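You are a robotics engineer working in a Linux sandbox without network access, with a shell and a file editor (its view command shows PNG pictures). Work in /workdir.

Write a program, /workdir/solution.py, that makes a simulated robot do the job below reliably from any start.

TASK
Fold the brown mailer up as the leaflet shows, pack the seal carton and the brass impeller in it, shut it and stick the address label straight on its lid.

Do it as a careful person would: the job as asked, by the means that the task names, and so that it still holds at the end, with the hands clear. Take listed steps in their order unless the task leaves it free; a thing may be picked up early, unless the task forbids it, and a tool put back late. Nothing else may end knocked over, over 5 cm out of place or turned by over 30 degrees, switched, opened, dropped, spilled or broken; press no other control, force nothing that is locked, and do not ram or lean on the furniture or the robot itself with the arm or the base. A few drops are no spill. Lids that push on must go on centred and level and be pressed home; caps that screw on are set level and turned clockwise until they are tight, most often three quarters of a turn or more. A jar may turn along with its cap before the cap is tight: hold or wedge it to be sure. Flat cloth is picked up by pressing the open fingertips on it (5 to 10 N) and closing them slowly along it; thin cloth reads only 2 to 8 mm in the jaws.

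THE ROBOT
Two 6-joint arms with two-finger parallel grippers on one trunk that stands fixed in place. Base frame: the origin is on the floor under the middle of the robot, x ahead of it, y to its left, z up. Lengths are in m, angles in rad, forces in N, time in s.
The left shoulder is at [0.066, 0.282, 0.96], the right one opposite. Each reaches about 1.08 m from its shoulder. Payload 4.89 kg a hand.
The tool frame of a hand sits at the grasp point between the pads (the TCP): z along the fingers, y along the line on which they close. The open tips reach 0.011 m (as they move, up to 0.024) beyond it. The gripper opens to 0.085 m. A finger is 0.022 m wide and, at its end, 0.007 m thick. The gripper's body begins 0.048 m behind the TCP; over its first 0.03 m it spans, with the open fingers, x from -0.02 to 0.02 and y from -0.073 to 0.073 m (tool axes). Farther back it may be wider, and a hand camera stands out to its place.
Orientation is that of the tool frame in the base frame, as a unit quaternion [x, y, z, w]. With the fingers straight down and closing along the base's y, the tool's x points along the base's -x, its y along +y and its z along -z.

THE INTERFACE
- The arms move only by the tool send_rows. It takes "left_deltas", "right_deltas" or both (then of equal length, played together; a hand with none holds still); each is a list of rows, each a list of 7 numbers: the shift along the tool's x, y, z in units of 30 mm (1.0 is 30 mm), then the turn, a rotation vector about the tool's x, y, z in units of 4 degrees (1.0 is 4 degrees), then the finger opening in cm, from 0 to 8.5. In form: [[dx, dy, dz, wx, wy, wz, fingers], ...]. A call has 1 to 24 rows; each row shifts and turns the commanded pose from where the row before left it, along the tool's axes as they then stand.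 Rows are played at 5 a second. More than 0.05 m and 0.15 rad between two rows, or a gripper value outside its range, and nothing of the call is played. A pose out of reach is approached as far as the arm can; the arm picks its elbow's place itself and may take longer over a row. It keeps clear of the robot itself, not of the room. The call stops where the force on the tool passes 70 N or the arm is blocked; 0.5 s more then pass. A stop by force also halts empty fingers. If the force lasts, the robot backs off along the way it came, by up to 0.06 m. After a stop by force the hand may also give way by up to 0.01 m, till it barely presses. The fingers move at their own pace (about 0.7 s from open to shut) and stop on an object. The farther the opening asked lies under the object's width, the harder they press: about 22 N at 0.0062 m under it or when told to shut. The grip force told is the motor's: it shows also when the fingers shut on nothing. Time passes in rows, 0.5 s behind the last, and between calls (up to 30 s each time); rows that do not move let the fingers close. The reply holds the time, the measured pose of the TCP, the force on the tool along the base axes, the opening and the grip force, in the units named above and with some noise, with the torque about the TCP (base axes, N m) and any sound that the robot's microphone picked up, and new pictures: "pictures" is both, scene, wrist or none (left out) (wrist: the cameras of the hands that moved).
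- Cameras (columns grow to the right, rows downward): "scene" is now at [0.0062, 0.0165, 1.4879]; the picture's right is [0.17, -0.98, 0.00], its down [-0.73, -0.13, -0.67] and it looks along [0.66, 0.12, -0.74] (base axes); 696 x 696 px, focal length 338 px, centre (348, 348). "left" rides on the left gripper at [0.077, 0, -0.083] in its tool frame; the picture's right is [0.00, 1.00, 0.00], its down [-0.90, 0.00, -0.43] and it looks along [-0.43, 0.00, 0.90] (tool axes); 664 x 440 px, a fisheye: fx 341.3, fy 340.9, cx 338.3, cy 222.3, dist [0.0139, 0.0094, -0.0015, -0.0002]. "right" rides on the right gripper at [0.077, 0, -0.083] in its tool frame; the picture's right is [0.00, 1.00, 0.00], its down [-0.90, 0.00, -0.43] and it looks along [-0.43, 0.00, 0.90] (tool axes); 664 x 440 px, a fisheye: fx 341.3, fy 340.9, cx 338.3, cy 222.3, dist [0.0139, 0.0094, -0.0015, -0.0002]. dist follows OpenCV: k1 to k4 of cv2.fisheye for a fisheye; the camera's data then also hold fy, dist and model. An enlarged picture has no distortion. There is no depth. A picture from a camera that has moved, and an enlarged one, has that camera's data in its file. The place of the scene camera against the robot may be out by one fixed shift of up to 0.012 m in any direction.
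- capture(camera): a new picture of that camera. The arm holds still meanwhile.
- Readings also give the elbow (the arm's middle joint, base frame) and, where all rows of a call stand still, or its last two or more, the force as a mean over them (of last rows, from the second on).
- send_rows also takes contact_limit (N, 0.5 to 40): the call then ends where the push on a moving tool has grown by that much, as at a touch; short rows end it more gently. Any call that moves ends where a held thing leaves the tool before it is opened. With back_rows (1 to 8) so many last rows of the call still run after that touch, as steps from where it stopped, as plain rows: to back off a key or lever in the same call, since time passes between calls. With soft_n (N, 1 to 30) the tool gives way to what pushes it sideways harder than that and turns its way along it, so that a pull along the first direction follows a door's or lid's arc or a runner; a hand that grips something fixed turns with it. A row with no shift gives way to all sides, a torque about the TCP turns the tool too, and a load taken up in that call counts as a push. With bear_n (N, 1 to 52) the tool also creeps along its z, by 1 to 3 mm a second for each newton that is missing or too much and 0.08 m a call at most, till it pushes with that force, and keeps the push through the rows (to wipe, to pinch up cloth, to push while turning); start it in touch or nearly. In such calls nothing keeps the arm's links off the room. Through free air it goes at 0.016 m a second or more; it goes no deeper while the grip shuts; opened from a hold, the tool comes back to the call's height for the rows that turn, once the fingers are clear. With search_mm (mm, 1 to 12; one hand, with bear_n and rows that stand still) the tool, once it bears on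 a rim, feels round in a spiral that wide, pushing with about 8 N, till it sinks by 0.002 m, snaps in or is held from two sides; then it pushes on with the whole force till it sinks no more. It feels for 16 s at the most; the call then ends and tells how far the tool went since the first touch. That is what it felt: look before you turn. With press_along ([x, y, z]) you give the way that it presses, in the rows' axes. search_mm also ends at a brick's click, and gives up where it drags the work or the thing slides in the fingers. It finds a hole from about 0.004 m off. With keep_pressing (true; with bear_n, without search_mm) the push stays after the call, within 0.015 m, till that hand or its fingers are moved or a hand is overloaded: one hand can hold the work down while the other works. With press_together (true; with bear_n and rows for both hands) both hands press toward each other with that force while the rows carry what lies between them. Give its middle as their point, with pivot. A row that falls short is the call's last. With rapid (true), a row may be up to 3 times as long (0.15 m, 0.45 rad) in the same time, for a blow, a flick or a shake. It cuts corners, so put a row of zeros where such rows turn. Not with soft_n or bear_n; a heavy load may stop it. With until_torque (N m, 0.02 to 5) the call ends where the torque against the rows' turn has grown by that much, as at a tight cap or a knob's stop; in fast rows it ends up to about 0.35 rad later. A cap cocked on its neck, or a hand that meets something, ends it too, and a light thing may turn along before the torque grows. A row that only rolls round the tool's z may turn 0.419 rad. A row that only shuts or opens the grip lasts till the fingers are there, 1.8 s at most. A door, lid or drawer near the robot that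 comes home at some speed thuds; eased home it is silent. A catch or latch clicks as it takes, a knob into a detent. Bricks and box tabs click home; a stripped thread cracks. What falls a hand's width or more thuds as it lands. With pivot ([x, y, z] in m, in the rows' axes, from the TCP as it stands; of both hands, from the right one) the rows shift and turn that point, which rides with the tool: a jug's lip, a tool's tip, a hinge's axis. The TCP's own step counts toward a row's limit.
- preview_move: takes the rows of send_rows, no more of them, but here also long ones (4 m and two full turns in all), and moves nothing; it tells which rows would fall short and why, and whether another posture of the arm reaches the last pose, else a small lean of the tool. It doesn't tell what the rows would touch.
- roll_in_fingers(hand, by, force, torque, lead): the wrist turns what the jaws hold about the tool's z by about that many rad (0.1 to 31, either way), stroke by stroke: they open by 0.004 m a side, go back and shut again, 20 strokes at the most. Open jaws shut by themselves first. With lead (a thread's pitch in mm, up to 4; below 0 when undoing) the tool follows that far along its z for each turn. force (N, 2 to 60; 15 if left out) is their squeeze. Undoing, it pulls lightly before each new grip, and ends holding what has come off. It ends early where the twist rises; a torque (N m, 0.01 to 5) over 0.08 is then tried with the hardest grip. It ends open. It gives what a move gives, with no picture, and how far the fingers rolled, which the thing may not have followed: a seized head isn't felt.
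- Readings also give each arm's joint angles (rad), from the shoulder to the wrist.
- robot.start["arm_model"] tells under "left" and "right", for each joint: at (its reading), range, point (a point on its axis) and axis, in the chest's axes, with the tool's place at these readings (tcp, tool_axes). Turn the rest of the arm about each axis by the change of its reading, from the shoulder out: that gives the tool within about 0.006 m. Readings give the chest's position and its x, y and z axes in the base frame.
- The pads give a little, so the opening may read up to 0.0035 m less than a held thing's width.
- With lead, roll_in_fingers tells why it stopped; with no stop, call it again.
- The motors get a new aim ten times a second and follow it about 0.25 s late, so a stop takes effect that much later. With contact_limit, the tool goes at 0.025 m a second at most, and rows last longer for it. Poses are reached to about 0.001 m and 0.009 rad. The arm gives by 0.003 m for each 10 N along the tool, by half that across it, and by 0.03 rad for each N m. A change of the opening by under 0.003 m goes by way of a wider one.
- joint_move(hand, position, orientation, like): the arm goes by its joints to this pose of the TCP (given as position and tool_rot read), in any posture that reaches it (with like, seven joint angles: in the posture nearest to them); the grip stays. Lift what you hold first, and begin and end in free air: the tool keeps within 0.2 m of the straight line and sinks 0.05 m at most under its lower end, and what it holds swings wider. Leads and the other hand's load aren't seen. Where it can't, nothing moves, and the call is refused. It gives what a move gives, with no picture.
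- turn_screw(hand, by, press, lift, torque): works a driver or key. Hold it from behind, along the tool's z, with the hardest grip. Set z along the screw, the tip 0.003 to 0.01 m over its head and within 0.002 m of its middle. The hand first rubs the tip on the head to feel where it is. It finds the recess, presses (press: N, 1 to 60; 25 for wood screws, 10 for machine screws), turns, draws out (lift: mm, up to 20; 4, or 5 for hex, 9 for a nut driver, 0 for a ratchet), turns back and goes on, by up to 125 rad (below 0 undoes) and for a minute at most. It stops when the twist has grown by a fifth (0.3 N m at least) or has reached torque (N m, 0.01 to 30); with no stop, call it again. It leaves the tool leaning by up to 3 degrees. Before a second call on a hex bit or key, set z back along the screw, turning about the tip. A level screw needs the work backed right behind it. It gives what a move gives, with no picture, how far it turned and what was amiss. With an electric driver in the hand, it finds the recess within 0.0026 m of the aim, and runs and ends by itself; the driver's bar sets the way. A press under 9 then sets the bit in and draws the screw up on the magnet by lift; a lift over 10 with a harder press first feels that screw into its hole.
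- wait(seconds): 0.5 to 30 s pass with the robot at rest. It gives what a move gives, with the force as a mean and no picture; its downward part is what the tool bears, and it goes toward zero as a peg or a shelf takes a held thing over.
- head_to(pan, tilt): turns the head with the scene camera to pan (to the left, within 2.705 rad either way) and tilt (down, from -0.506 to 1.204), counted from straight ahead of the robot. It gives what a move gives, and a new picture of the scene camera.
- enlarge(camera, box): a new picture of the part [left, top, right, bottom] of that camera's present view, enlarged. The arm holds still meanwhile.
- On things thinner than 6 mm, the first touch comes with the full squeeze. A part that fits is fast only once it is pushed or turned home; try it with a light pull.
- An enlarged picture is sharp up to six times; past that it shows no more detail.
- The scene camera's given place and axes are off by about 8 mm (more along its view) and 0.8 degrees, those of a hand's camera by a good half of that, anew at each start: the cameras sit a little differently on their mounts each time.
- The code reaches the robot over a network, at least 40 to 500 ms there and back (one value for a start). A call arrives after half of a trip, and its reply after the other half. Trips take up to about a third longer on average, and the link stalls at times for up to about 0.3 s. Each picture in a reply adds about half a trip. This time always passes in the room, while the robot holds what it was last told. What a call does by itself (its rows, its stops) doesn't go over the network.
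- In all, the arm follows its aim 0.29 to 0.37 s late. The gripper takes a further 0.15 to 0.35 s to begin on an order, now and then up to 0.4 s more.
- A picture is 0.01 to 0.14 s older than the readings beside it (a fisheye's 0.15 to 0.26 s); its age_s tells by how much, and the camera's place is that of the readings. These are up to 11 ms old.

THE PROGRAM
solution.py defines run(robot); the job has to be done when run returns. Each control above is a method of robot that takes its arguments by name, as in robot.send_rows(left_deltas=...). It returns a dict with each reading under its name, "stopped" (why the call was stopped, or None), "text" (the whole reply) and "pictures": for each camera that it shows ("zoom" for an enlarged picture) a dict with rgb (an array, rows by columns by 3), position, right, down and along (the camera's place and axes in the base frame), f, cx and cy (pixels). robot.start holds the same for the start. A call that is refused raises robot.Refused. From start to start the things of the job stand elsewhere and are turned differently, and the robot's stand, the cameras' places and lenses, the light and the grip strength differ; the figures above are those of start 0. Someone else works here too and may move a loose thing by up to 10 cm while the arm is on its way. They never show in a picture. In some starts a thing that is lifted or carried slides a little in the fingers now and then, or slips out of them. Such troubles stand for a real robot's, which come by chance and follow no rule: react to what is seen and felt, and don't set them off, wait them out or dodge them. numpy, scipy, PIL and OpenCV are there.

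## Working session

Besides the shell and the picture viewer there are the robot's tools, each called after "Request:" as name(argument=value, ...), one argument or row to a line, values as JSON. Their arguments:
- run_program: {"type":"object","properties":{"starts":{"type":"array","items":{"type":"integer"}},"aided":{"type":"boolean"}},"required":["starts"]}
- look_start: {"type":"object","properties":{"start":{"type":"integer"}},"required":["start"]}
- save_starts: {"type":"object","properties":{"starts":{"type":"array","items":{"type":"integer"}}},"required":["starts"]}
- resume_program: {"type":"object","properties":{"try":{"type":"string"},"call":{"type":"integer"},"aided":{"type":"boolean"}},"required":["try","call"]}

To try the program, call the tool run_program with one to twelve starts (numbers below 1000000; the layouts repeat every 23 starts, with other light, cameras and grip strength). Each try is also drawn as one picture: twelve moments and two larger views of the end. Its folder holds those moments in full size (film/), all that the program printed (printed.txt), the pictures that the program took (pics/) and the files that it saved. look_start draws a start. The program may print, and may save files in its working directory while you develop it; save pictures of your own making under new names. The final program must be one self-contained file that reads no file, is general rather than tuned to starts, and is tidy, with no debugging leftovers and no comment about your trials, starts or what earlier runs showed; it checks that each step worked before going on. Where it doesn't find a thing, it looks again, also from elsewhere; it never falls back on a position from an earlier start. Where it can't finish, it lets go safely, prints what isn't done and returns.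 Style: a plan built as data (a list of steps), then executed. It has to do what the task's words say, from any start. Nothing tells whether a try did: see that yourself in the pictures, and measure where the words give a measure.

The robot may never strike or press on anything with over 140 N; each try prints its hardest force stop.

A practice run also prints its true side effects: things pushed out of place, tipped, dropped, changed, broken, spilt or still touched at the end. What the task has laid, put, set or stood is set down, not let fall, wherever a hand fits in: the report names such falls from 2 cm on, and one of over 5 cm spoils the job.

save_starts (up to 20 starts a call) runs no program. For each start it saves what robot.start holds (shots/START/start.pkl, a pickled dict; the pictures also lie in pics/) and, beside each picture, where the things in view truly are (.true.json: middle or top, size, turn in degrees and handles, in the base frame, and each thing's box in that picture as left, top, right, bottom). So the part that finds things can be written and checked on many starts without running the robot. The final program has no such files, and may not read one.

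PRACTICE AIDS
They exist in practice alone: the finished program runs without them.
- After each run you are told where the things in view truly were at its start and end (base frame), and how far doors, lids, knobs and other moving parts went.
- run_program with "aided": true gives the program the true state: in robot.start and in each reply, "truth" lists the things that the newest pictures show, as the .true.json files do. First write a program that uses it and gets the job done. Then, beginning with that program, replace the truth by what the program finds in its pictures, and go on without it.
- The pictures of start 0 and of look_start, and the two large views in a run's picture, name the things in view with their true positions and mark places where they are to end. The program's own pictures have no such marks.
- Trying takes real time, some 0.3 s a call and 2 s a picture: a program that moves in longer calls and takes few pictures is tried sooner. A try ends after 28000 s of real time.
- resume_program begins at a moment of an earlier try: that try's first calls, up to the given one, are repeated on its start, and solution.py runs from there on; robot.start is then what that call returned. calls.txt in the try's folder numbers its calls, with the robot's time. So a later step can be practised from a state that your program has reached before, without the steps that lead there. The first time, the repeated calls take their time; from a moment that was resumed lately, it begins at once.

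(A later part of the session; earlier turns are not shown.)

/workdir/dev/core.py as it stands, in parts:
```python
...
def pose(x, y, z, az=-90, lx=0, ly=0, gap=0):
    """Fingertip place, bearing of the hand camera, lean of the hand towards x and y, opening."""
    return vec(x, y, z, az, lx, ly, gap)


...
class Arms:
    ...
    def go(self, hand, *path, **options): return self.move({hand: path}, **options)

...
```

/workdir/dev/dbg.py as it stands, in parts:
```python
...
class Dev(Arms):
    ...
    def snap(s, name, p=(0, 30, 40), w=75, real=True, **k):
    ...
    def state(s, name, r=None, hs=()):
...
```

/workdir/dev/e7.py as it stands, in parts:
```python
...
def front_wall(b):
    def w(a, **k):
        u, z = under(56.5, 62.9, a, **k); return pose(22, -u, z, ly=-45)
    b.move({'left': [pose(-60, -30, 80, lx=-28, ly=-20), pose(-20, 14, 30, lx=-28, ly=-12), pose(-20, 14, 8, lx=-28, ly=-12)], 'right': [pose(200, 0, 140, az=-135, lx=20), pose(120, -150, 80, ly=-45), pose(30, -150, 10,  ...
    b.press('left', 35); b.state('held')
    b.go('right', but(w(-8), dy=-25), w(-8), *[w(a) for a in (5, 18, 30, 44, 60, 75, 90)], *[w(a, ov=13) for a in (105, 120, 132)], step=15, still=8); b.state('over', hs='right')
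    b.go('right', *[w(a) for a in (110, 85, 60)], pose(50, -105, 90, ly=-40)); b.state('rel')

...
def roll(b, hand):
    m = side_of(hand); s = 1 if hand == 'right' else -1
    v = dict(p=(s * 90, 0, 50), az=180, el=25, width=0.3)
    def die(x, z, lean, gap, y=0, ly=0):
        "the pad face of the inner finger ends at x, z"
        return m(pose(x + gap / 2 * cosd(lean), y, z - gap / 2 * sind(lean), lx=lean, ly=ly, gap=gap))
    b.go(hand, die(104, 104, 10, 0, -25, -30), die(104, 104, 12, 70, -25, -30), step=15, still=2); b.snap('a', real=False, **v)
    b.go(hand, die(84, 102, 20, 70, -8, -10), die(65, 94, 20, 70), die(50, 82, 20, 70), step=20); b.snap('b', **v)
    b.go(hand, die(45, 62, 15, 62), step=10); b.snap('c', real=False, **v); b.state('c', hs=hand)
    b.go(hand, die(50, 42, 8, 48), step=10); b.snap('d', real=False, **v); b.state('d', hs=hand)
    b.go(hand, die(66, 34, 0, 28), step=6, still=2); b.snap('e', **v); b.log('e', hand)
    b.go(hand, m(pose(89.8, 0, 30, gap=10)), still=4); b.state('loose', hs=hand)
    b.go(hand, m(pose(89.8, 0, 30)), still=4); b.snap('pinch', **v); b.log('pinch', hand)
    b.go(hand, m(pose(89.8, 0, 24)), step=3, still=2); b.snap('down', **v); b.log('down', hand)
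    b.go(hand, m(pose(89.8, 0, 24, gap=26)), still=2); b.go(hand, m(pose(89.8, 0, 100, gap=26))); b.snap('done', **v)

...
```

```bash
cd /workdir; cat dev/rep.py; cat dev/vis.py; cat dev/mont.py
```

```text
"""My own rough model of the cell, for designing motions offline."""
import numpy as np, mujoco, cv2, sys
from scipy.spatial import ConvexHull
from kin import *
T=1.5
import os
MARGIN=' margin="0.005" gap="0.005"' if int(mujoco.__version__.split('.')[1])<9 else ' gap="0.005"'
def mir(P): return [(-x,y) for x,y in P]
def box(x0,x1,y0,y1): return [(x0,y0),(x1,y0),(x1,y1),(x0,y1)]
EAR=[(89.9,59.3),(139,59.3),(141.7,62),(141.7,101),(119,115),(89.9,117)]
WING=[(81.8,121.5),(99,128),(118,143),(134.3,168),(134.3,204),(81.8,222)]
TUCK=[(-77,229),(77,229),(77,268),(72,279),(61,284),(-61,284),(-72,279),(-77,268)]
PAN={'floor':(None,box(-93.2,93.2,-56.5,56.5),None,None,0),
 'front wall':('floor',box(-89.9,89.9,-119.4,-56.5),(0,-56.5),(-1,0),180),
 'back wall':('floor',box(-89.9,89.9,56.5,119.4),(0,56.5),(1,0),180),
 'lid':('back wall',box(-81.8,81.8,119.4,229),(0,119.4),(1,0),164),
 'tuck flap':('lid',TUCK,(0,229),(1,0),154)}
for n,s in (('right',1),('left',-1)):
    f=(lambda P:P) if s>0 else mir
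    PAN[n+' front ear']=('front wall',f([(x,-y) for x,y in EAR]),(s*89.9,-88),(0,-s),58)
    PAN[n+' back ear']=('back wall',f(EAR),(s*89.9,88),(0,-s),58)
    PAN[n+' lid wing']=('lid',f(WING),(s*81.8,172),(0,-s),100)
    PAN[n+' outer wall']=('floor',f(box(93.2,156.3,-57.8,57.8)),(s*93.2,0),(0,-s),113)
    PAN[n+' wall top']=(n+' outer wall',f(box(156.3,163.2,-54.5,54.5)),(s*156.3,0),(0,-s),109)
    PAN[n+' inner wall']=(n+' wall top',f([(163.2,-54),(223.3,-51),(223.3,51),(163.2,54)]),(s*163.2,0),(0,-s),108)
def build(o,yaw,edge,mu_pad,mu_tab,mu_card,items,limit):
    assets=[]
    def mesh(name,V):
        assets.append(f'<mesh name="{name}" vertex="'+' '.join('%.5f'%v for v in np.ravel(V))+'"/>')
    def panel(n):
        par,P,piv,ax,L=PAN[n]; k=n.replace(' ','_')
        mesh(k,[(x/1e3,y/1e3,z/1e3) for x,y in P for z in (-T,T)])
        j='<freejoint name="floor"/>' if par is None else f'<joint name="{k}" pos="{piv[0]/1e3} {piv[1]/1e3} 0" axis="{ax[0]} {ax[1]} 0" range="-100 {limit}" stiffness="1" damping="{L*5e-5}" armature="{L*4e-7}" frictionloss="{L*1.2e-4}" solimpfriction="0.999 0.9999 0.001" solreffriction="0.004 1" solreflimit="0.004 1"/>'
        pos=f'pos="{o[0]} {o[1]} {0.7415}" euler="0 0 {yaw}"' if par is None else ''
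        Q=np.array(P)/1e3; c=(Q.max(0)+Q.min(0))/2; z=(Q.max(0)-Q.min(0))/2
        shape=f'type="box" pos="{c[0]} {c[1]} 0" size="{z[0]} {z[1]} {T/1e3}"' if len(P)==4 and 'inner' not in n else f'type="mesh" mesh="{k}"'
        return f'<body name="{k}" {pos}>{j}<geom name="{k}" {shape} density="170" contype="2" conaffinity="7" friction="{mu_card}" rgba=".75 .6 .42 1"/>'+''.join(panel(c) for c in PAN if PAN[c][0]==n)+'</body>'
    blank=panel('floor')
    def prism(name,P,w): mesh(name,[(x/1e3,y/1e3,z/1e3) for y,z in P for x in (-w,w)]); return f'type="mesh" mesh="{name}"'
    hands=acts=eqs=''
    for h in ('left','right'):
        G='contype="4" conaffinity="10" priority="2" mass="0.01"'+MARGIN
        D=G+' friction="0.5" rgba=".3 .3 .33 1"'
        fing=''
        for s in (1,-1):
            k=f'{h}{s}'; m=lambda P:[(s*y,z) for y,z in P]
            fing+=f'''<body pos="0 {s*0.0132} -0.078" gravcomp="1"><joint name="a{k}" axis="{s} 0 0" range="-2 47" armature="0.002" damping="0.15"/>
            <geom name="link{k}" {prism('l'+k,m([(-6,0),(0,-6),(6,-3),(42,41),(37,50),(31,46)]),19.5)} {D}/>
            <body pos="0 {s*0.037} 0.044" gravcomp="1"><joint name="b{k}" axis="{-s} 0 0" armature="0.002"/>
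            <geom name="pad{k}" type="box" size="0.011 0.0035 0.01875" pos="0 {s*-0.0042} 0.0257" {G} friction="{mu_pad}" rgba=".6 .6 .65 1"/>
            <geom name="back{k}" {prism('f'+k,m([(-1,5),(5,5),(5,35),(2,38),(-1,38)]),7.5)} {D}/>
            <geom name="knuckle{k}" {prism('k'+k,m([(-6,-4),(-6,6),(5,6),(21,-1),(24,-7),(19,-13)]),13.5)} {D}/></body></body>
            <body pos="0 {s*0.0306} -0.084" gravcomp="1"><joint name="c{k}" axis="{s} 0 0" armature="0.002"/>
            <body pos="0 {s*0.0315} -0.0037" gravcomp="1"><joint name="d{k}" axis="{-s} 0 0" armature="0.002"/>
            <geom name="coupler{k}" {prism('c'+k,m([(-6,0),(0,-6),(6,0),(12,47),(6,53),(0,47)]),17.5)} {D}/></body><inertial pos="0 0 0" mass="0.01" diaginertia="1e-5 1e-5 1e-5"/></body>'''
            E='solref="0.004 1" solimp="0.99 0.999 0.001"'
            eqs+=f'<joint joint1="b{k}" joint2="a{k}" {E}/><joint joint1="c{k}" joint2="a{k}" {E}/><joint joint1="d{k}" joint2="a{k}" polycoef="0 0.01 0 0 0" {E}/>'
        eqs+=f'<joint joint1="a{h}1" joint2="a{h}-1" {E}/>'
        hands+=f'''<body name="m{h}" mocap="true"><site name="m{h}"/></body><body name="{h}" gravcomp="1"><freejoint name="{h}"/><site name="{h}"/>
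        <inertial pos="0 0 0" mass="3" diaginertia="0.03 0.03 0.03"/>
        <geom name="barrel{h}" type="cylinder" size="0.038 0.09" pos="0 0 -0.193" {D}/>
        <geom name="palm{h}" {prism('p'+h,[(-15,-48),(15,-48),(42,-85),(37,-104),(-37,-104),(-42,-85)],12)} {D}/>
        <geom name="sbox{h}" type="box" size="0.0125 0.022 0.019" pos="-0.0425 0 -0.103" {D}/>
        <geom name="cam{h}" type="box" size="0.013 0.013 0.013" pos="0.083 0 -0.101" euler="0 -25 0" {D}/>
        <geom name="stalk{h}" type="box" size="0.022 0.005 0.005" pos="0.054 0 -0.114" euler="0 -25 0" {D}/>{fing}</body>'''
        acts+=f'<position name="g{h}" joint="a{h}1" kp="22" forcerange="-2.4 2.4"/>'
    its=''
    for n,(x,y,a) in items.items():
        g={'seal carton':'type="box" size="0.036 0.024 0.0095" mass="0.04" rgba=".9 .5 .1 1"','brass impeller':'type="cylinder" size="0.026 0.009" mass="0.12" rgba=".8 .7 .1 1"'}[n]
        its+=f'<body name="{n}" pos="{x} {y} 0.7496" euler="0 0 {a}"><freejoint/><geom name="{n}" {g} contype="2" conaffinity="7" friction="0.5"/></body>'
    return f'''<mujoco><option timestep="0.002" jacobian="sparse" tolerance="1e-7" iterations="30" integrator="implicitfast" cone="elliptic" impratio="50" noslip_iterations="0"><flag multiccd="enable"/></option>
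    <default><geom solref="0.004 1" solimp="0.97 0.995 0.0005"/></default><asset>{''.join(assets)}</asset>
    <worldbody><geom name="top" type="box" size="0.3 0.6 0.015" pos="{edge+0.3} 0.05 0.725" contype="8" conaffinity="2" priority="1" friction="{mu_tab}" rgba=".3 .5 .42 1"/><geom name="table" type="plane" size="2 2 1" pos="0 0 0.74" contype="0" conaffinity="0" priority="1" friction="{mu_tab}"/>
    {blank}{its}{hands}</worldbody><equality>{eqs}</equality><actuator>{acts}</actuator></mujoco>'''
def gap2a(g): return np.arcsin(0.037/0.0575)-np.arcsin((0.037-(0.085-g)/2)/0.0575)
def a2gap(a): return 0.085-2*(0.037-0.0575*np.sin(np.arcsin(0.037/0.0575)-a))
HS=('left','right')
class Refused(Exception): pass
class Robot:
    Refused=Refused
    def __init__(s,o=(0.7241,0.1012),yaw=-103.1,edge=0.6,seed=0,mu_pad=0.6,mu_tab=0.5,mu_card=0.45,items={},limit=179,back=(0.48,9),slop=0.0005,start=0):
        s.m=m=mujoco.MjModel.from_xml_string(build(o,yaw,edge,mu_pad,mu_tab,mu_card,items,limit)); s.d=d=mujoco.MjData(m)
        s.rng=np.random.default_rng(seed); s.K,st=load(start); s.items=items; s.back=back; s.slop=slop
        s.names=[n for n in PAN if n!='floor']; J=[m.joint(n.replace(' ','_')) for n in s.names]
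        s.qa=np.array([j.qposadr[0] for j in J]); s.ji=np.array([j.id for j in J]); s.L=np.array([PAN[n][4] for n in s.names])/180
        s.mx=np.zeros(len(J)); s.rest=np.zeros(len(J)); s.latched={}
        s.cmd={};s.aim={};s.g={};s.gq={};s.keep={};s.F={};s.M={};s.hist={};s.play={};s.Ff={}
        for h in HS:
            p,R=s.K[h].tcp.copy(),s.K[h].R0.copy(); s.cmd[h]=[p,R]; s.aim[h]=[p.copy(),R.copy()]; s.g[h]=0.085; s.gq[h]=0.085; s.play[h]=p.copy()
            a=m.joint(h).qposadr[0]; d.qpos[a:a+3]=p; d.qpos[a+3:a+7]=np.roll(Rot.from_matrix(R).as_quat(),1); s.F[h]=np.zeros(3); s.M[h]=np.zeros(3); s.Ff[h]=np.zeros(3)
            s.hist[h]=[(p.copy(),R.copy())]*10
        s.hb={h:m.body(h).id for h in HS}; s.hv={h:m.joint(h).dofadr[0] for h in HS}
        for h in HS: m.dof_damping[s.hv[h]:s.hv[h]+3]=300; m.dof_damping[s.hv[h]+3:s.hv[h]+6]=1.8
        mujoco.mj_forward(m,d); s.tick(0.1); s.calls=0; s.peak=0; s.warned=set(); s.frames=[]; s.film=None; s.touch={}
        s.start=s.reply(None); s.start['arm_model']=st['arm_model']; s.start['pictures']={}
    def creases(s):
        m,d=s.m,s.d; q=np.degrees(d.qpos[s.qa]); s.mx=np.maximum(s.mx,np.abs(q))
        s.cr=getattr(s,'cr',0*q); s.cr=s.cr+(1-s.cr)*(np.abs(q)>np.maximum(20,0.93*s.mx))*0.01/5
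        sb=np.maximum(12,np.minimum(s.mx,(s.back[0]-0.08*s.cr)*s.mx+s.back[1]))
        My=np.interp(s.mx,[0,45,100],[0.23,0.23,0.16])*s.L*(1-0.15*s.cr)
        s.rest=np.clip(s.rest,q-sb,q+sb); m.jnt_stiffness[s.ji]=My/np.radians(sb); m.qpos_spring[s.qa]=np.radians(s.rest)
        fl=m.body('floor').id; Rf=d.xmat[fl].reshape(3,3); d.qfrc_applied[:]=0
        for n,sg in (('right',1),('left',-1)):
            b=m.body(n+'_inner_wall').id; p=d.xpos[b]+d.xmat[b].reshape(3,3)@[sg*0.2245,0,0]; l=Rf.T@(p-d.xpos[fl])
            if n not in s.latched and abs(sg*l[0]-0.0863)<0.0012 and l[2]<0.0045: s.latched[n]=d.time; s.sound='a click'
            if n in s.latched:
                f=Rf@np.clip(np.array([sg*0.0863-l[0],0,min(0,0.002-l[2])])*1500,-12,12)
                mujoco.mj_applyFT(m,d,f,np.zeros(3),p,b,d.qfrc_applied); mujoco.mj_applyFT(m,d,-f,np.zeros(3),p,fl,d.qfrc_applied)
    def pose(s,h): return s.d.xpos[s.hb[h]].copy(),s.d.xmat[s.hb[h]].reshape(3,3).copy()
    def tick(s,dur=0.02):
        m,d=s.m,s.d
        for _ in range(int(round(dur/0.02))):
            for h in HS:
                s.hist[h]=s.hist[h][1:]+[(s.cmd[h][0].copy(),s.cmd[h][1].copy())]; p,R=s.hist[h][2]
                s.play[h]=np.clip(s.play[h],p-s.slop,p+s.slop)
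                s.aim[h][0]=s.aim[h][0]+0.18*(s.play[h]-s.aim[h][0]); D=s.aim[h][1].T@R; s.aim[h][1]=s.aim[h][1]@rv(0.09*np.array([D[2,1]-D[1,2],D[0,2]-D[2,0],D[1,0]-D[0,1]]))
                tg=s.g[h] if s.g[h]>0 else -0.007
                s.gq[h]+=np.clip(tg-s.gq[h],-0.0024,0.0024); d.ctrl[m.actuator('g'+h).id]=gap2a(s.gq[h])
            for _ in range(2):
                s.creases()
                for h in HS:
                    p,R=s.pose(h); f=R@((R.T@(s.aim[h][0]-p))*[5000,5000,3300]); D=s.aim[h][1]@R.T; t=33*0.5*np.array([D[2,1]-D[1,2],D[0,2]-D[2,0],D[1,0]-D[0,1]])
                    d.xfrc_applied[s.hb[h]]=np.r_[f,t]; v=d.qvel[s.hv[h]:s.hv[h]+3]
                    s.F[h]=-(f-300*v); s.M[h]=-t
                mujoco.mj_step(m,d,5)
            for h in HS: s.Ff[h]+=0.35*(s.F[h]-s.Ff[h])
            if getattr(s,'touch',None) is not None:
                k=(m.geom_contype[d.contact.geom]==4).any(1)
                for (g1,g2),dist in zip(d.contact.geom[k],d.contact.dist[k]):
                    if m.geom_contype[g1]!=4: g1,g2=g2,g1
                    a,b=m.geom(g1).name,m.geom(g2).name
                    a=a.replace('left','L').replace('right','R').replace('-1','').replace('1','').replace('back','pad')+'>'+(''.join(w[0] for w in b.split('_')).upper() if '_' in b else b)
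                    s.touch[a]=min(s.touch.get(a,9),max(0,dist*1000))
    def angles(s): return dict(zip(s.names,np.degrees(s.d.qpos[s.qa])))
    def truth(s):
        d,m=s.d,s.m; out=[]
        for n,b in [('brown mailer','floor')]+[(n,n) for n in s.items]:
            i=m.body(b).id; R=d.xmat[i].reshape(3,3)
            out.append(dict(name=n,centre=list(d.xpos[i]),yaw=np.degrees(np.arctan2(R[1,0],R[0,0])),tilt=round(np.degrees(np.arccos(min(1,R[2,2]))))))
        return out+[dict(name='brown mailer '+n,now=a) for n,a in s.angles().items()]
    def reply(s,stop,text=''):
        r={'stopped':stop,'time_s':s.d.time,'truth':s.truth(),'pictures':{},'text':text+'time_s'}
        if getattr(s,'sound',None): r['sound']=s.sound; r['text']+='\nsound: '+s.sound; s.sound=None
        for h in HS:
            p,R=s.pose(h); r[h+'_position']=list(p); r[h+'_tool_rot']=list(Rot.from_matrix(R).as_quat())
            r[h+'_contact_force']=list(s.Ff[h]+s.rng.normal(0,0.55,3)); r[h+'_mean force']=list(s.Ff[h]+s.rng.normal(0,0.15,3)); r[h+'_moment']=list(s.M[h])
            r[h+'_finger_gap']=max(0,a2gap(s.d.joint(f'a{h}1').qpos[0])); r[h+'_joint angles']=list(np.insert(s.K[h].q,2,0))
        return r
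    def check(s):
        for h in HS:
            k=s.K[h]; k.q,e=k.ik(*s.cmd[h])
            if e>0.001 and (s.calls,h) not in s.warned: s.warned.add((s.calls,h)); print('  REACH',h,s.cmd[h][0].round(3),k.q.round(2),'%.3f'%e)
        C={h:s.K[h].caps(s.K[h].q) for h in HS}
        c=min(segd(a,b,c,d)-r-q+0.015*(i>4 or j>4) for i,(a,b,r) in enumerate(C['left']) for j,(c,d,q) in enumerate(C['right']))
        if c<0.03 and (s.calls,'c') not in s.warned: s.warned.add((s.calls,'c')); print('  ARMS CLOSE %.3f'%c)
        for h in HS:
            lo=min(min(a[2],b[2])-r if max(a[0],b[0])>0.55 else 1 for a,b,r in C[h][:4])
            if lo<0.77 and (s.calls,'t') not in s.warned: s.warned.add((s.calls,'t')); print('  ARM LOW',h,'%.3f'%lo)
    def send_rows(s,left_deltas=None,right_deltas=None,contact_limit=None,bear_n=None,press_along=None,keep_pressing=False,pictures=None,press_together=False):
        rows={h:np.array(r,float) for h,r in zip(HS,(left_deltas,right_deltas)) if r is not None}; s.calls+=1
        for r in rows.values():
            assert 1<=len(r)<=24 and np.linalg.norm(r[:,:3],axis=1).max()*0.03<=0.0501 and r[:,6].min()>=0 and r[:,6].max()<=8.5
            assert all(np.linalg.norm(x[3:6])*np.radians(4)<=(0.419 if not np.any(x[:5]) else 0.1501) for x in r)
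        for h in rows: s.keep.pop(h,None)
        s.tick(0.12); F0={h:s.Ff[h].copy() for h in HS}; stop=None
        for i in range(len(next(iter(rows.values())))):
            n=10
            if contact_limit: n=max(10,int(max(np.linalg.norm(r[i,:3])*0.03 for r in rows.values())/0.025/0.02))
            if all(not np.any(r[i,:6]) for r in rows.values()): n=max(n,int(max(abs(r[i,6]/100-s.g[h]) for h,r in rows.items())/0.0024+10*any(abs(r[i,6]/100-s.g[h])>1e-4 for h,r in rows.items())))
            dp={h:s.cmd[h][1]@r[i,:3]*0.03/n for h,r in rows.items()}
            for j in range(n):
                for h,r in rows.items():
                    s.g[h]=r[i,6]/100; s.cmd[h][0]=s.cmd[h][0]+dp[h]; s.cmd[h][1]=s.cmd[h][1]@rv(np.radians(4)*r[i,3:6]/n)
                    if bear_n:
                        u=s.cmd[h][1]@(np.array(press_along) if press_along else [0,0,1.]); miss=bear_n+s.Ff[h]@u
                        s.cmd[h][0]=s.cmd[h][0]+u*np.clip(miss*0.0009,-0.016,0.016)*0.02
                s.tick()
                for h in HS:
                    s.peak=max(s.peak,np.linalg.norm(s.Ff[h]))
                    if np.linalg.norm(s.Ff[h])>70: stop=f'stopped ({h} hand): the force on the tool passed its limit'
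                    if contact_limit and h in rows and np.any(dp[h]) and -(s.Ff[h]-F0[h])@dp[h]/np.linalg.norm(dp[h])>contact_limit: stop=f'stopped ({h} hand): the force on the tool changed by as much as was asked'
                if stop: break
            s.check()
            if stop: break
        if stop:
            for h in HS:
                if h not in s.keep or 'limit' in stop: s.cmd[h][0]=s.pose(h)[0]+0; s.hist[h]=[(s.cmd[h][0].copy(),s.cmd[h][1].copy())]*10; s.aim[h][0]=s.cmd[h][0].copy()
        s.tick(0.5); r=None
        if bear_n:
            for h in rows:
                if keep_pressing: s.keep[h]=1
                else:
                    u=s.cmd[h][1]@(np.array(press_along) if press_along else [0,0,1.]); r=s.reply(stop); s.cmd[h][0]=s.cmd[h][0]-u*((s.cmd[h][0]-s.pose(h)[0])@u)*0.7
        r=r or s.reply(stop); s.tick(0.12); return r
    def wait(s,seconds): s.tick(seconds); return s.reply(None)
    def __getstate__(s): return dict(s.__dict__)
    def polys(s):
        m,d=s.m,s.d
        if not hasattr(s,'faces'):
            s.faces=[]
                z=m.geom_size[g]; t=m.geom_type[g]
                if t==0: continue
                if t==7: i=m.geom_dataid[g]; V=m.mesh_vert[m.mesh_vertadr[i]:m.mesh_vertadr[i]+m.mesh_vertnum[i]].astype(float)
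                elif t==6: V=np.array([(a,b,c) for a in (-1,1) for b in (-1,1) for c in (-1,1)])*z
                else: V=np.array([(z[0]*np.cos(a),z[0]*np.sin(a),c*z[1]) for a in np.arange(14)*np.pi/7 for c in (-1,1)])
                for e in np.unique(ConvexHull(V).equations.round(4),axis=0):
                    P=V[np.abs(V@e[:3]+e[3])<1.5e-4]
                    if len(P)>2: s.faces.append((g,P,e[:3]))
        for g,P,n in s.faces:
            R=d.geom_xmat[g].reshape(3,3); yield P@R.T+d.geom_xpos[g],R@n,m.geom_rgba[g]
    def draw(s,c,az=180,el=35,S=440,width=0.44):
        a,e=np.radians([az,el]); v=np.array([np.cos(a)*np.cos(e),np.sin(a)*np.cos(e),np.sin(e)]); r=np.array([-np.sin(a),np.cos(a),0]); u=np.cross(v,r); k=S/width
        im=np.full((S,S,3),235,np.uint8); Z=np.full((S,S),-9.); yy,xx=np.mgrid[:S,:S]
        for P,n,col in s.polys():
            if n@v<0.01: continue
            Q=P-c; uv=cv2.convexHull(np.c_[S/2+k*Q@r,S/2-k*Q@u].round().astype(np.int32))
            x,y,w,h=cv2.boundingRect(uv); x0,y0,x1,y1=max(x,0),max(y,0),min(x+w,S),min(y+h,S)
            if x0>=x1 or y0>=y1: continue
            M=np.zeros((y1-y0,x1-x0),np.uint8); cv2.fillConvexPoly(M,uv-[x0,y0],1); cv2.polylines(M,[uv-[x0,y0]],True,2)
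            z=np.clip((Q[0]@n-(xx[y0:y1,x0:x1]-S/2)/k*(r@n)+(yy[y0:y1,x0:x1]-S/2)/k*(u@n))/(n@v),(Q@v).min(),(Q@v).max())
            ok=(M>0)&(z>Z[y0:y1,x0:x1]); Z[y0:y1,x0:x1][ok]=z[ok]; cc=255*col[2::-1]*(0.7+0.3*n@[-0.5,0.3,0.8])
            im[y0:y1,x0:x1][ok&(M==1)]=cc; im[y0:y1,x0:x1][ok&(M==2)]=cc*0.5
        return im
    def shot(s,name,c,**k):
        im=s.draw(np.array(c),**k); cv2.putText(im,name,(4,18),0,0.6,(0,0,200),2); s.frames.append(im)
    def save(s,f='/tmp/a.png',cols=4,pick=None):
        ims=[s.frames[i] for i in pick if i<len(s.frames)] if pick else list(s.frames); cols=min(cols,len(ims))
        while len(ims)%cols: ims.append(np.zeros_like(ims[0]))
        cv2.imwrite(f,np.vstack([np.hstack(ims[i:i+cols]) for i in range(0,len(ims),cols)]))
import numpy as np, cv2
def project(c,P):
    d=np.asarray(P,float)-np.array(c['position'])
    x,y,z=d@np.array(c['right']),d@np.array(c['down']),d@np.array(c['along'])
    if c.get('dist') is not None:
        r=np.hypot(x,y)+1e-12; t=np.arctan2(r,z); k=c['dist']; t2=t*t
        td=t*(1+t2*(k[0]+t2*(k[1]+t2*(k[2]+t2*k[3]))))
        return np.stack([c['cx']+c['f']*td*x/r,c['cy']+c['fy']*td*y/r],-1)
    return np.stack([c['cx']+c['f']*x/z,c['cy']+c['f']*y/z],-1)
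def rect(c,o,ex,ey,xr,yr,res):
    xs=np.arange(xr[0],xr[1],res); ys=np.arange(yr[1],yr[0],-res)
    P=np.array(o)+xs[None,:,None]*np.array(ex)+ys[:,None,None]*np.array(ey)
    uv=project(c,P).astype(np.float32)-0.5
    return cv2.remap(c['rgb'],uv[...,0],uv[...,1],cv2.INTER_CUBIC)
import sys,glob,cv2,numpy as np
d=sorted(glob.glob('/workdir/runs/*'))[-1] if sys.argv[1]=='-' else glob.glob('/workdir/runs/'+sys.argv[1]+'*')[0]
fs=sorted(glob.glob(d+'/s[0-9]*.png'))
if len(sys.argv)>2 and sys.argv[2]!='all': fs=[d+'/s%02d.png'%int(i) for i in sys.argv[2].split(',')]
n=len(fs); cols=min(n,2 if n==4 else 3 if n<=9 else 4); S=int(sys.argv[3]) if len(sys.argv)>3 else min(696,1400//cols)
ims=[cv2.resize(cv2.imread(f),(S,S),interpolation=cv2.INTER_AREA) for f in fs]
while len(ims)%cols: ims.append(np.zeros_like(ims[0]))
cv2.imwrite('/tmp/a.png',np.vstack([np.hstack(ims[i:i+cols]) for i in range(0,len(ims),cols)])); print(d,n)
```

```bash
cd /workdir; sed -i 's/pose(-20, 14, 30, lx=-28, ly=-12), pose(-20, 14, 8, lx=-28, ly=-12)/pose(-20, 20, 30, lx=-28, ly=-12), pose(-20, 20, 8, lx=-28, ly=-12)/' dev/e7.py
python3 - <<'E'
s=open('/workdir/dev/e7.py').read()
s=s.replace("b.go(hand, m(pose(89.8, 0, 24, gap=26)), still=2); b.go(hand, m(pose(89.8, 0, 100, gap=26))); b.snap('done', **v)",
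"b.go(hand, m(pose(89.8, 0, 24, gap=40)), still=2); b.state('open', hs=hand); b.go(hand, m(pose(89.8, 0, 100, gap=40))); b.snap('done', **v)")
open('/workdir/dev/e7.py','w').write(s)
E
cat dev/core.py dev/dbg.py dev/e7.py > solution.py
```

```text
(no output)
```

Request:
run_program(
  starts=[0],
  aided=true,
)

```text
start 0: the program ran to its end; ended at 204 s after 94 calls; force stops 0; side effects: ml box front is still touched; picture: runs/019_start0/film.png
truly, at the start (base frame, m): brown mailer middle [0.724, 0.101, 0.741], turned -103.0 degrees; seal carton middle [0.834, -0.19, 0.749], turned -50.0 degrees; brown mailer inside top [0.728, 0.1, 0.743], turned -103.0 degrees; brass impeller middle [0.728, -0.191, 0.749], turned 21.0 degrees; address label middle [0.857, 0.378, 0.815], turned -76.0 degrees; brown mailer left front ear middle [0.666, 0.233, 0.741], turned to -0.0 degrees (shut 90.0, open 0.0); brown mailer left inner wall middle [0.769, 0.29, 0.741], turned to 0.0 degrees (shut 90.0, open 0.0); brown mailer left wall top middle [0.761, 0.257, 0.741], turned to 0.0 degrees (shut 90.0, open 0.0); brown mailer left outer wall middle [0.753, 0.223, 0.741], turned to -0.0 degrees (shut 90.0, open 0.0); brown mailer front wall middle [0.639, 0.122, 0.741], turned to 0.0 degrees (shut 90.0, open 0.0); label feeder middle [0.891, 0.387, 0.777], turned -76.0 degrees; brown mailer left back ear middle [0.835, 0.193, 0.741], turned to 0.0 degrees (shut 90.0, open 0.0); brown mailer right inner wall middle [0.679, -0.088, 0.741], turned to 0.0 degrees (shut 90.0, open 0.0); brown mailer right wall top middle [0.687, -0.054, 0.741], turned to 0.0 degrees (shut 90.0, open 0.0); brown mailer right front ear middle [0.613, 0.009, 0.741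], turned to -0.0 degrees (shut 90.0, open 0.0); brown mailer right outer wall middle [0.695, -0.02, 0.741], turned to -0.0 degrees (shut 90.0, open 0.0)
truly, at the end (base frame, m): brown mailer middle [0.613, 0.06, 0.742], turned -90.0 degrees; seal carton middle [0.834, -0.19, 0.749], turned -50.0 degrees; brown mailer inside top [0.617, 0.061, 0.744], turned -90.0 degrees; brass impeller middle [0.728, -0.191, 0.749], turned 21.0 degrees; address label middle [0.857, 0.378, 0.815], turned -76.0 degrees; brown mailer front wall middle [0.556, 0.06, 0.771], turned to 92.4 degrees (shut 90.0, open 0.0); brown mailer left lid wing middle [0.683, 0.166, 0.862], turned to 1.2 degrees (shut 90.0, open 0.0); brown mailer right front ear middle [0.582, -0.03, 0.77], turned to 89.5 degrees (shut 90.0, open 0.0); brown mailer left back ear middle [0.649, 0.158, 0.778], turned to 73.0 degrees (shut 90.0, open 0.0); brown mailer left front ear middle [0.58, 0.158, 0.77], turned to 72.8 degrees (shut 90.0, open 0.0); brown mailer right inner wall middle [0.61, -0.046, 0.812], turned to 66.4 degrees (shut 90.0, open 0.0); brown mailer right outer wall middle [0.612, -0.053, 0.766], turned to 50.3 degrees (shut 90.0, open 0.0); brown mailer back wall middle [0.673, 0.061, 0.776], turned to 80.0 degrees (shut 90.0, open 0.0); brown mailer right back ear middle [0.649, -0.034, 0.778], turned to 78.5 degrees (shut 90.0, open 0.0); brown mailer left outer wall middle [0.612, 0.186, 0.742], turned to 0.1 degrees (shut 90.0, open 0.0); brown mailer lid middle [0.684, 0.061, 0.861], turned to 0.7 degrees (shut 90.0, open 0.0)
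truly, parts that move: brown mailer left front ear turns from 90 (shut) to 0 (open) degrees: -0 at the start, -0 to 161.8 on the way, 72.8 at the end; brown mailer left inner wall turns from 90 (shut) to 0 (open) degrees: 0 at the start, 0 to 0 on the way, -0 at the end; brown mailer left wall top turns from 90 (shut) to 0 (open) degrees: 0 at the start, 0 to 0 on the way, -0 at the end; brown mailer left outer wall turns from 90 (shut) to 0 (open) degrees: -0 at the start, -0 to 0.5 on the way, 0.1 at the end; brown mailer front wall turns from 90 (shut) to 0 (open) degrees: 0 at the start, -1.2 to 132.9 on the way, 92.4 at the end; brown mailer left back ear turns from 90 (shut) to 0 (open) degrees: 0 at the start, -16.8 to 147.7 on the way, 73 at the end; brown mailer right inner wall turns from 90 (shut) to 0 (open) degrees: 0 at the start, 0 to 121.8 on the way, 66.4 at the end; brown mailer right wall top turns from 90 (shut) to 0 (open) degrees: 0 at the start, 0 to 70.3 on the way, 32.7 at the end
 g29.3 
  !! stopped in row 3 (right hand): the held thing left the tool; the commanded pose is now the measured one
  c63 t154 loose @[1. 2. 2.] 0/0 BW=79 FW=90 LBE=77 LFE=88 RBE=89 RFE=90 RIW=108 ROW=89 RWT=58 R[87.4 -0.9 30.3] F[-4.  -0.9  1.6] g18.4
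  c65 t156 #10 pinch @[2. 2. 2.] 0/0 BW=79 FW=89 LBE=77 LFE=88 RBE=89 RFE=90 RIW=113 ROW=90 RWT=55
pinch t=156 R[88.3 -0.6 30.7] F[1.8 0.6 0. ] g16.8 
  c67 t158 #11 down @[1. 2. 2.] 0/0 BW=80 FW=90 LBE=77 LFE=88 RBE=90 RFE=90 RIW=122 ROW=90 RWT=57
down t=158 R[90.7  0.1 30. ] F[ 6.8 -3.1 12.8] g9.3 
  c68 t159 open @[2. 2. 2.] 0/0 BW=80 FW=89 LBE=77 LFE=88 RBE=89 RFE=90 RIW=105 ROW=89 RWT=50 R[89.5 -0.1 24.1] F[-1.1 -0.3  0.4] g40.4
  c70 t160 #12 done @[2. 2. 2.] 0/0 FW=89 LBE=77 LFE=88 RBE=79 RFE=90 RIW=66 ROW=51 RWT=35
  c73 t172 grip @[10. -4.  2.] -7/1 BW=83 FW=90 LBE=77 LFE=88 RBE=118 RFE=90 RIW=87 ROW=73 RWT=26 L[-42.6 -55.4  21.3] F[ 4.7 -1.6  0. ] g5.3 R[ 43.7 -54.8  28.3] F[-5.9  2.4 14.2] g65.3
  c76 t180 #13 held @[20.  5.  8.] -9/18 BW=89 FW=92 LBE=77 LFE=88 RBE=133 RFE=90 RIW=83 ROW=78 RWT=31
held t=180 L[-190.9  -69.1  128.9] F[ 0.8  0.2 -0.6] R[ 44.6 -57.6  23.5] F[-0.9 -3.6  7.1] g49.5 
  c79 t186 #14 85 @[0. 5. 8.] -9/19 BW=89 FW=92 LBE=77 LFE=88 RBE=132 RFE=90 RIW=83 ROW=78 RWT=31
  c82 t190 #15 b @[6. 3. 6.] -11/14 FW=92 LBE=77 LFE=88 LLW=5 RBE=136 RFE=90 RIW=82 ROW=79 RWT=33
  !! stopped in row 2 (right hand): the held thing left the tool; the commanded pose is now the measured one
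  c83 t192 c @[15. -4.  2.] 0/2 BW=81 FW=92 LBE=77 LFE=87 RBE=80 RFE=90 RIW=66 ROW=51 L[-74.6  -0.5  57.2] F[-1.3  0.4  0.6] g62.2
  c84 t193 d @[14. -1.  2.] 0/2 BW=81 FW=92 LBE=77 LFE=87 RFE=90 RIW=66 ROW=50 L[-74.3   0.2  38.6] F[ 0.8  0.5 -0.2] g48.4
  c86 t194 #16 e @[14. -1.  2.] 0/2 BW=81 FW=92 LBE=77 LFE=87 RFE=90 RIW=66 ROW=50
e t=194 L[-80.8  -0.8  33.9] F[-0.4 -0.  -0.1] g28.5 
  c87 t196 loose @[14. -1.  2.] 0/2 BW=80 FW=92 LBE=76 LFE=76 RFE=90 RIW=66 ROW=50 L[-90.5  -0.7  29.8] F[0.1 0.3 0. ] g10.4
  c89 t198 #17 pinch @[14. -1.  2.] 0/2 BW=80 FW=92 LBE=73 LFE=73 RFE=90 RIW=66 ROW=50
pinch t=198 L[-90.5  -0.7  30.1] F[ 0.1 -0.   0. ] g4.1 
  c91 t200 #18 down @[15. -1.  2.] 0/2 BW=80 FW=92 LBE=73 LFE=73 RFE=90 RIW=66 ROW=50
down t=200 L[-90.2  -0.2  30. ] F[-1.5 -3.4 14.2] g4.1 
  c92 t202 open @[15. -1.  2.] 0/2 BW=80 FW=92 LBE=73 LFE=73 RFE=90 RIW=66 ROW=50 L[-89.9   0.   23.4] F[ 0.1 -0.   0.8] g40.0
  c94 t204 #19 done @[15. -1.  2.] 0/2 BW=80 FW=92 LBE=73 LFE=73 RBE=78 RFE=90 RIW=66 ROW=50
```

```bash
cd /workdir; head -48 runs/019_start0/printed.txt; python3 dev/mont.py - 6,7,8,9,10,11,12 460
```

```text
  c6 t10 #1 pulled @[-1.  0.  2.] 0/0
  c9 t16 #2 tilt @[-0. -3.  7.] -1/15
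  c10 t18 in @[-0. -3.  7.] -1/15
  c11 t21 over @[-1. -4.  5.] 0/12
  c13 t24 held @[-1. -4.  1.] 0/0 BW=10 Lid=8
  c14 t26 up @[-1. -4.  1.] 0/0 BW=42 Lid=11 TF=2 R[ 52.6 192.3 134. ] F[ 1.8  1.1 -0.9]
  c15 t28 up @[-1. -4.  1.] 0/0 BW=83 Lid=10 TF=2 R[ 55.9  65.4 177.7] F[ 1.   0.5 -0.4]
  c16 t30 95 @[-1. -4.  1.] 0/0 BW=90 Lid=6 RLW=2 R[33.2 63.6 50.9] F[0.2 0.5 0.8]
  c17 t32 128 @[-1. -4.  1.] 0/0 BW=120 Lid=2 R[35.4 36.  46.6] F[-0.5  2.   1. ]
  c18 t34 over @[-1. -4.  1.] 0/0 BW=142 LBE=-15 RBE=-15 R[35.3 19.2 34.3] F[-4.3  7.6  7.6]
  c20 t50 #3 135 @[-0. -5.  1.] 0/0 BW=142 LBE=-17 RBE=-17
over t=50 L[-14.1   1.9  12.5] F[-1.4 -0.3 29.2] R[35.9 18.1 33.9] F[-2.8  5.7  7.1] 
  c23 t55 #4 rel @[-0. -5.  1.] 0/0 BW=83 LBE=-6 RBE=-6
  c25 t62 held @[-4. -4.  1.] 0/0 BW=82 LBE=-6 RBE=-6
  c26 t68 over @[-4. -3.  1.] 0/0 BW=82 FW=133 LBE=-6 RBE=-6 R[ 19.3 -32.9  33.7] F[-0.6 -3.1  1. ]
  c27 t70 rel @[-4. -3.  1.] 0/0 BW=82 FW=72 LBE=-6 RBE=-6
  c30 t78 grip @[0. 0. 1.] 0/0 BW=82 FW=90 LBE=-6 RBE=-6 L[-15.8  23.4   5.5] F[-0.1 -5.2 34.4] R[ 44.4 -56.7  22.3] F[ 0.4 -2.8  1.1] g3.3
  c33 t80 #5 held @[-1.  1.  2.] 0/0 BW=82 FW=90 RBE=-6
held t=80 L[-191.   -70.8  130.1] F[-0.  -0.8 -0.2] R[ 44.4 -55.8  22. ] F[-0.6  0.2  1.5] g2.9 
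  c35 t88 ear @[0. 0. 1.] 1/0 BW=80 FW=90 LBE=-6 LFE=161
  c36 t90 rel @[ 1. -0.  2.] 0/0 BW=80 FW=90 LBE=-6 LFE=88
  c37 t94 ear @[1. 1. 1.] 0/0 BW=74 FW=90 LBE=148 LFE=97
  c38 t96 rel @[1. 1. 2.] 0/0 BW=74 FW=90 LBE=78 LFE=88
  c42 t108 grip @[1. 2. 2.] 0/0 BW=74 FW=90 LBE=78 LFE=88 RBE=-6 L[-45.1 -54.8  21.4] F[ 0.  -2.5  0.2] g3.2 R[ 45.2 -55.1  22.3] F[-0.4  2.5  0.7] g3.2
  c45 t114 #6 held @[1. 2. 2.] 0/0 BW=74 FW=90 LBE=78 LFE=88
held t=114 L[-45.2 -54.4  21.6] F[ 0.2 -0.   0. ] g2.9 R[190.1 -69.8 130.3] F[-0.2 -0.4  0.1] 
  c47 t121 ear @[0. 2. 2.] 0/0 BW=75 FW=90 LBE=78 LFE=88 RBE=-6 RFE=165
  c48 t123 rel @[0. 2. 2.] 0/0 BW=75 FW=90 LBE=78 LFE=88 RBE=-6 RFE=90
  c49 t128 ear @[-1.  3.  2.] 1/0 BW=77 FW=90 LBE=78 LFE=88 RBE=146 RFE=98
  c50 t130 rel @[0. 2. 2.] 0/0 BW=76 FW=90 LBE=78 LFE=88 RBE=77 RFE=90
  c51 t133 back @[0. 2. 2.] 0/0 BW=92 FW=90 LBE=78 LFE=88 Lid=3 RFE=90 R[ 53.1  54.5 180.6] F[-1.1  0.2 -0.4]
  c52 t137 rel @[0. 2. 2.] 0/0 BW=82 FW=90 LBE=77 LFE=88 RFE=90
  c55 t143 #7 85 @[-1.  2.  2.] 0/0 BW=77 FW=90 LBE=77 LFE=88 RBE=88 RFE=90 RIW=4 ROW=85 RWT=4
  c58 t148 #8 b @[-1.  3.  2.] 1/0 BW=77 FW=90 LBE=77 LFE=88 RBE=94 RFE=90 RIW=13 ROW=90 RWT=54
  c59 t150 c @[-1.  3.  2.] 1/0 BW=78 FW=90 LBE=77 LFE=88 RBE=98 RFE=90 RIW=26 ROW=90 RWT=70 R[75.   0.3 54.9] F[0.9 0.3 2.2] g63.1
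  c60 t152 d @[0. 3. 2.] 0/0 BW=78 FW=90 LBE=77 LFE=88 RBE=95 RFE=90 RIW=60 ROW=90 RWT=65 R[74.1 -0.3 39.3] F[0.2 0.4 1.9] g48.7
  c62 t153 #9 e @[0. 2. 2.] 0/0 BW=78 FW=90 LBE=77 LFE=88 RBE=90 RFE=90 RIW=90 ROW=89 RWT=60
e t=153 R[80.5 -0.4 33.5] F[0.2 0.1 1.1] g29.3 
  !! stopped in row 3 (right hand): the held thing left the tool; the commanded pose is now the measured one
  c63 t154 loose @[1. 2. 2.] 0/0 BW=79 FW=90 LBE=77 LFE=88 RBE=89 RFE=90 RIW=108 ROW=89 RWT=58 R[87.4 -0.9 30.3] F[-4.  -0.9  1.6] g18.4
  c65 t156 #10 pinch @[2. 2. 2.] 0/0 BW=79 FW=89 LBE=77 LFE=88 RBE=89 RFE=90 RIW=113 ROW=90 RWT=55
pinch t=156 R[88.3 -0.6 30.7] F[1.8 0.6 0. ] g16.8 
  c67 t158 #11 down @[1. 2. 2.] 0/0 BW=80 FW=90 LBE=77 LFE=88 RBE=90 RFE=90 RIW=122 ROW=90 RWT=57
down t=158 R[90.7  0.1 30. ] F[ 6.8 -3.1 12.8] g9.3 
  c68 t159 open @[2. 2. 2.] 0/0 BW=80 FW=89 LBE=77 LFE=88 RBE=89 RFE=90 RIW=105 ROW=89 RWT=50 R[89.5 -0.1 24.1] F[-1.1 -0.3  0.4] g40.4
  c70 t160 #12 done @[2. 2. 2.] 0/0 FW=89 LBE=77 LFE=88 RBE=79 RFE=90 RIW=66 ROW=51 RWT=35
  c73 t172 grip @[10. -4.  2.] -7/1 BW=83 FW=90 LBE=77 LFE=88 RBE=118 RFE=90 RIW=87 ROW=73 RWT=26 L[-42.6 -55.4  21.3] F[ 4.7 -1.6  0. ] g5.3 R[ 43.7 -54.8  28.3] F[-5.9  2.4 14.2] g65.3
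  c76 t180 #13 held @[20.  5.  8.] -9/18 BW=89 FW=92 LBE=77 LFE=88 RBE=133 RFE=90 RIW=83 ROW=78 RWT=31
/workdir/runs/019_start0 7
```

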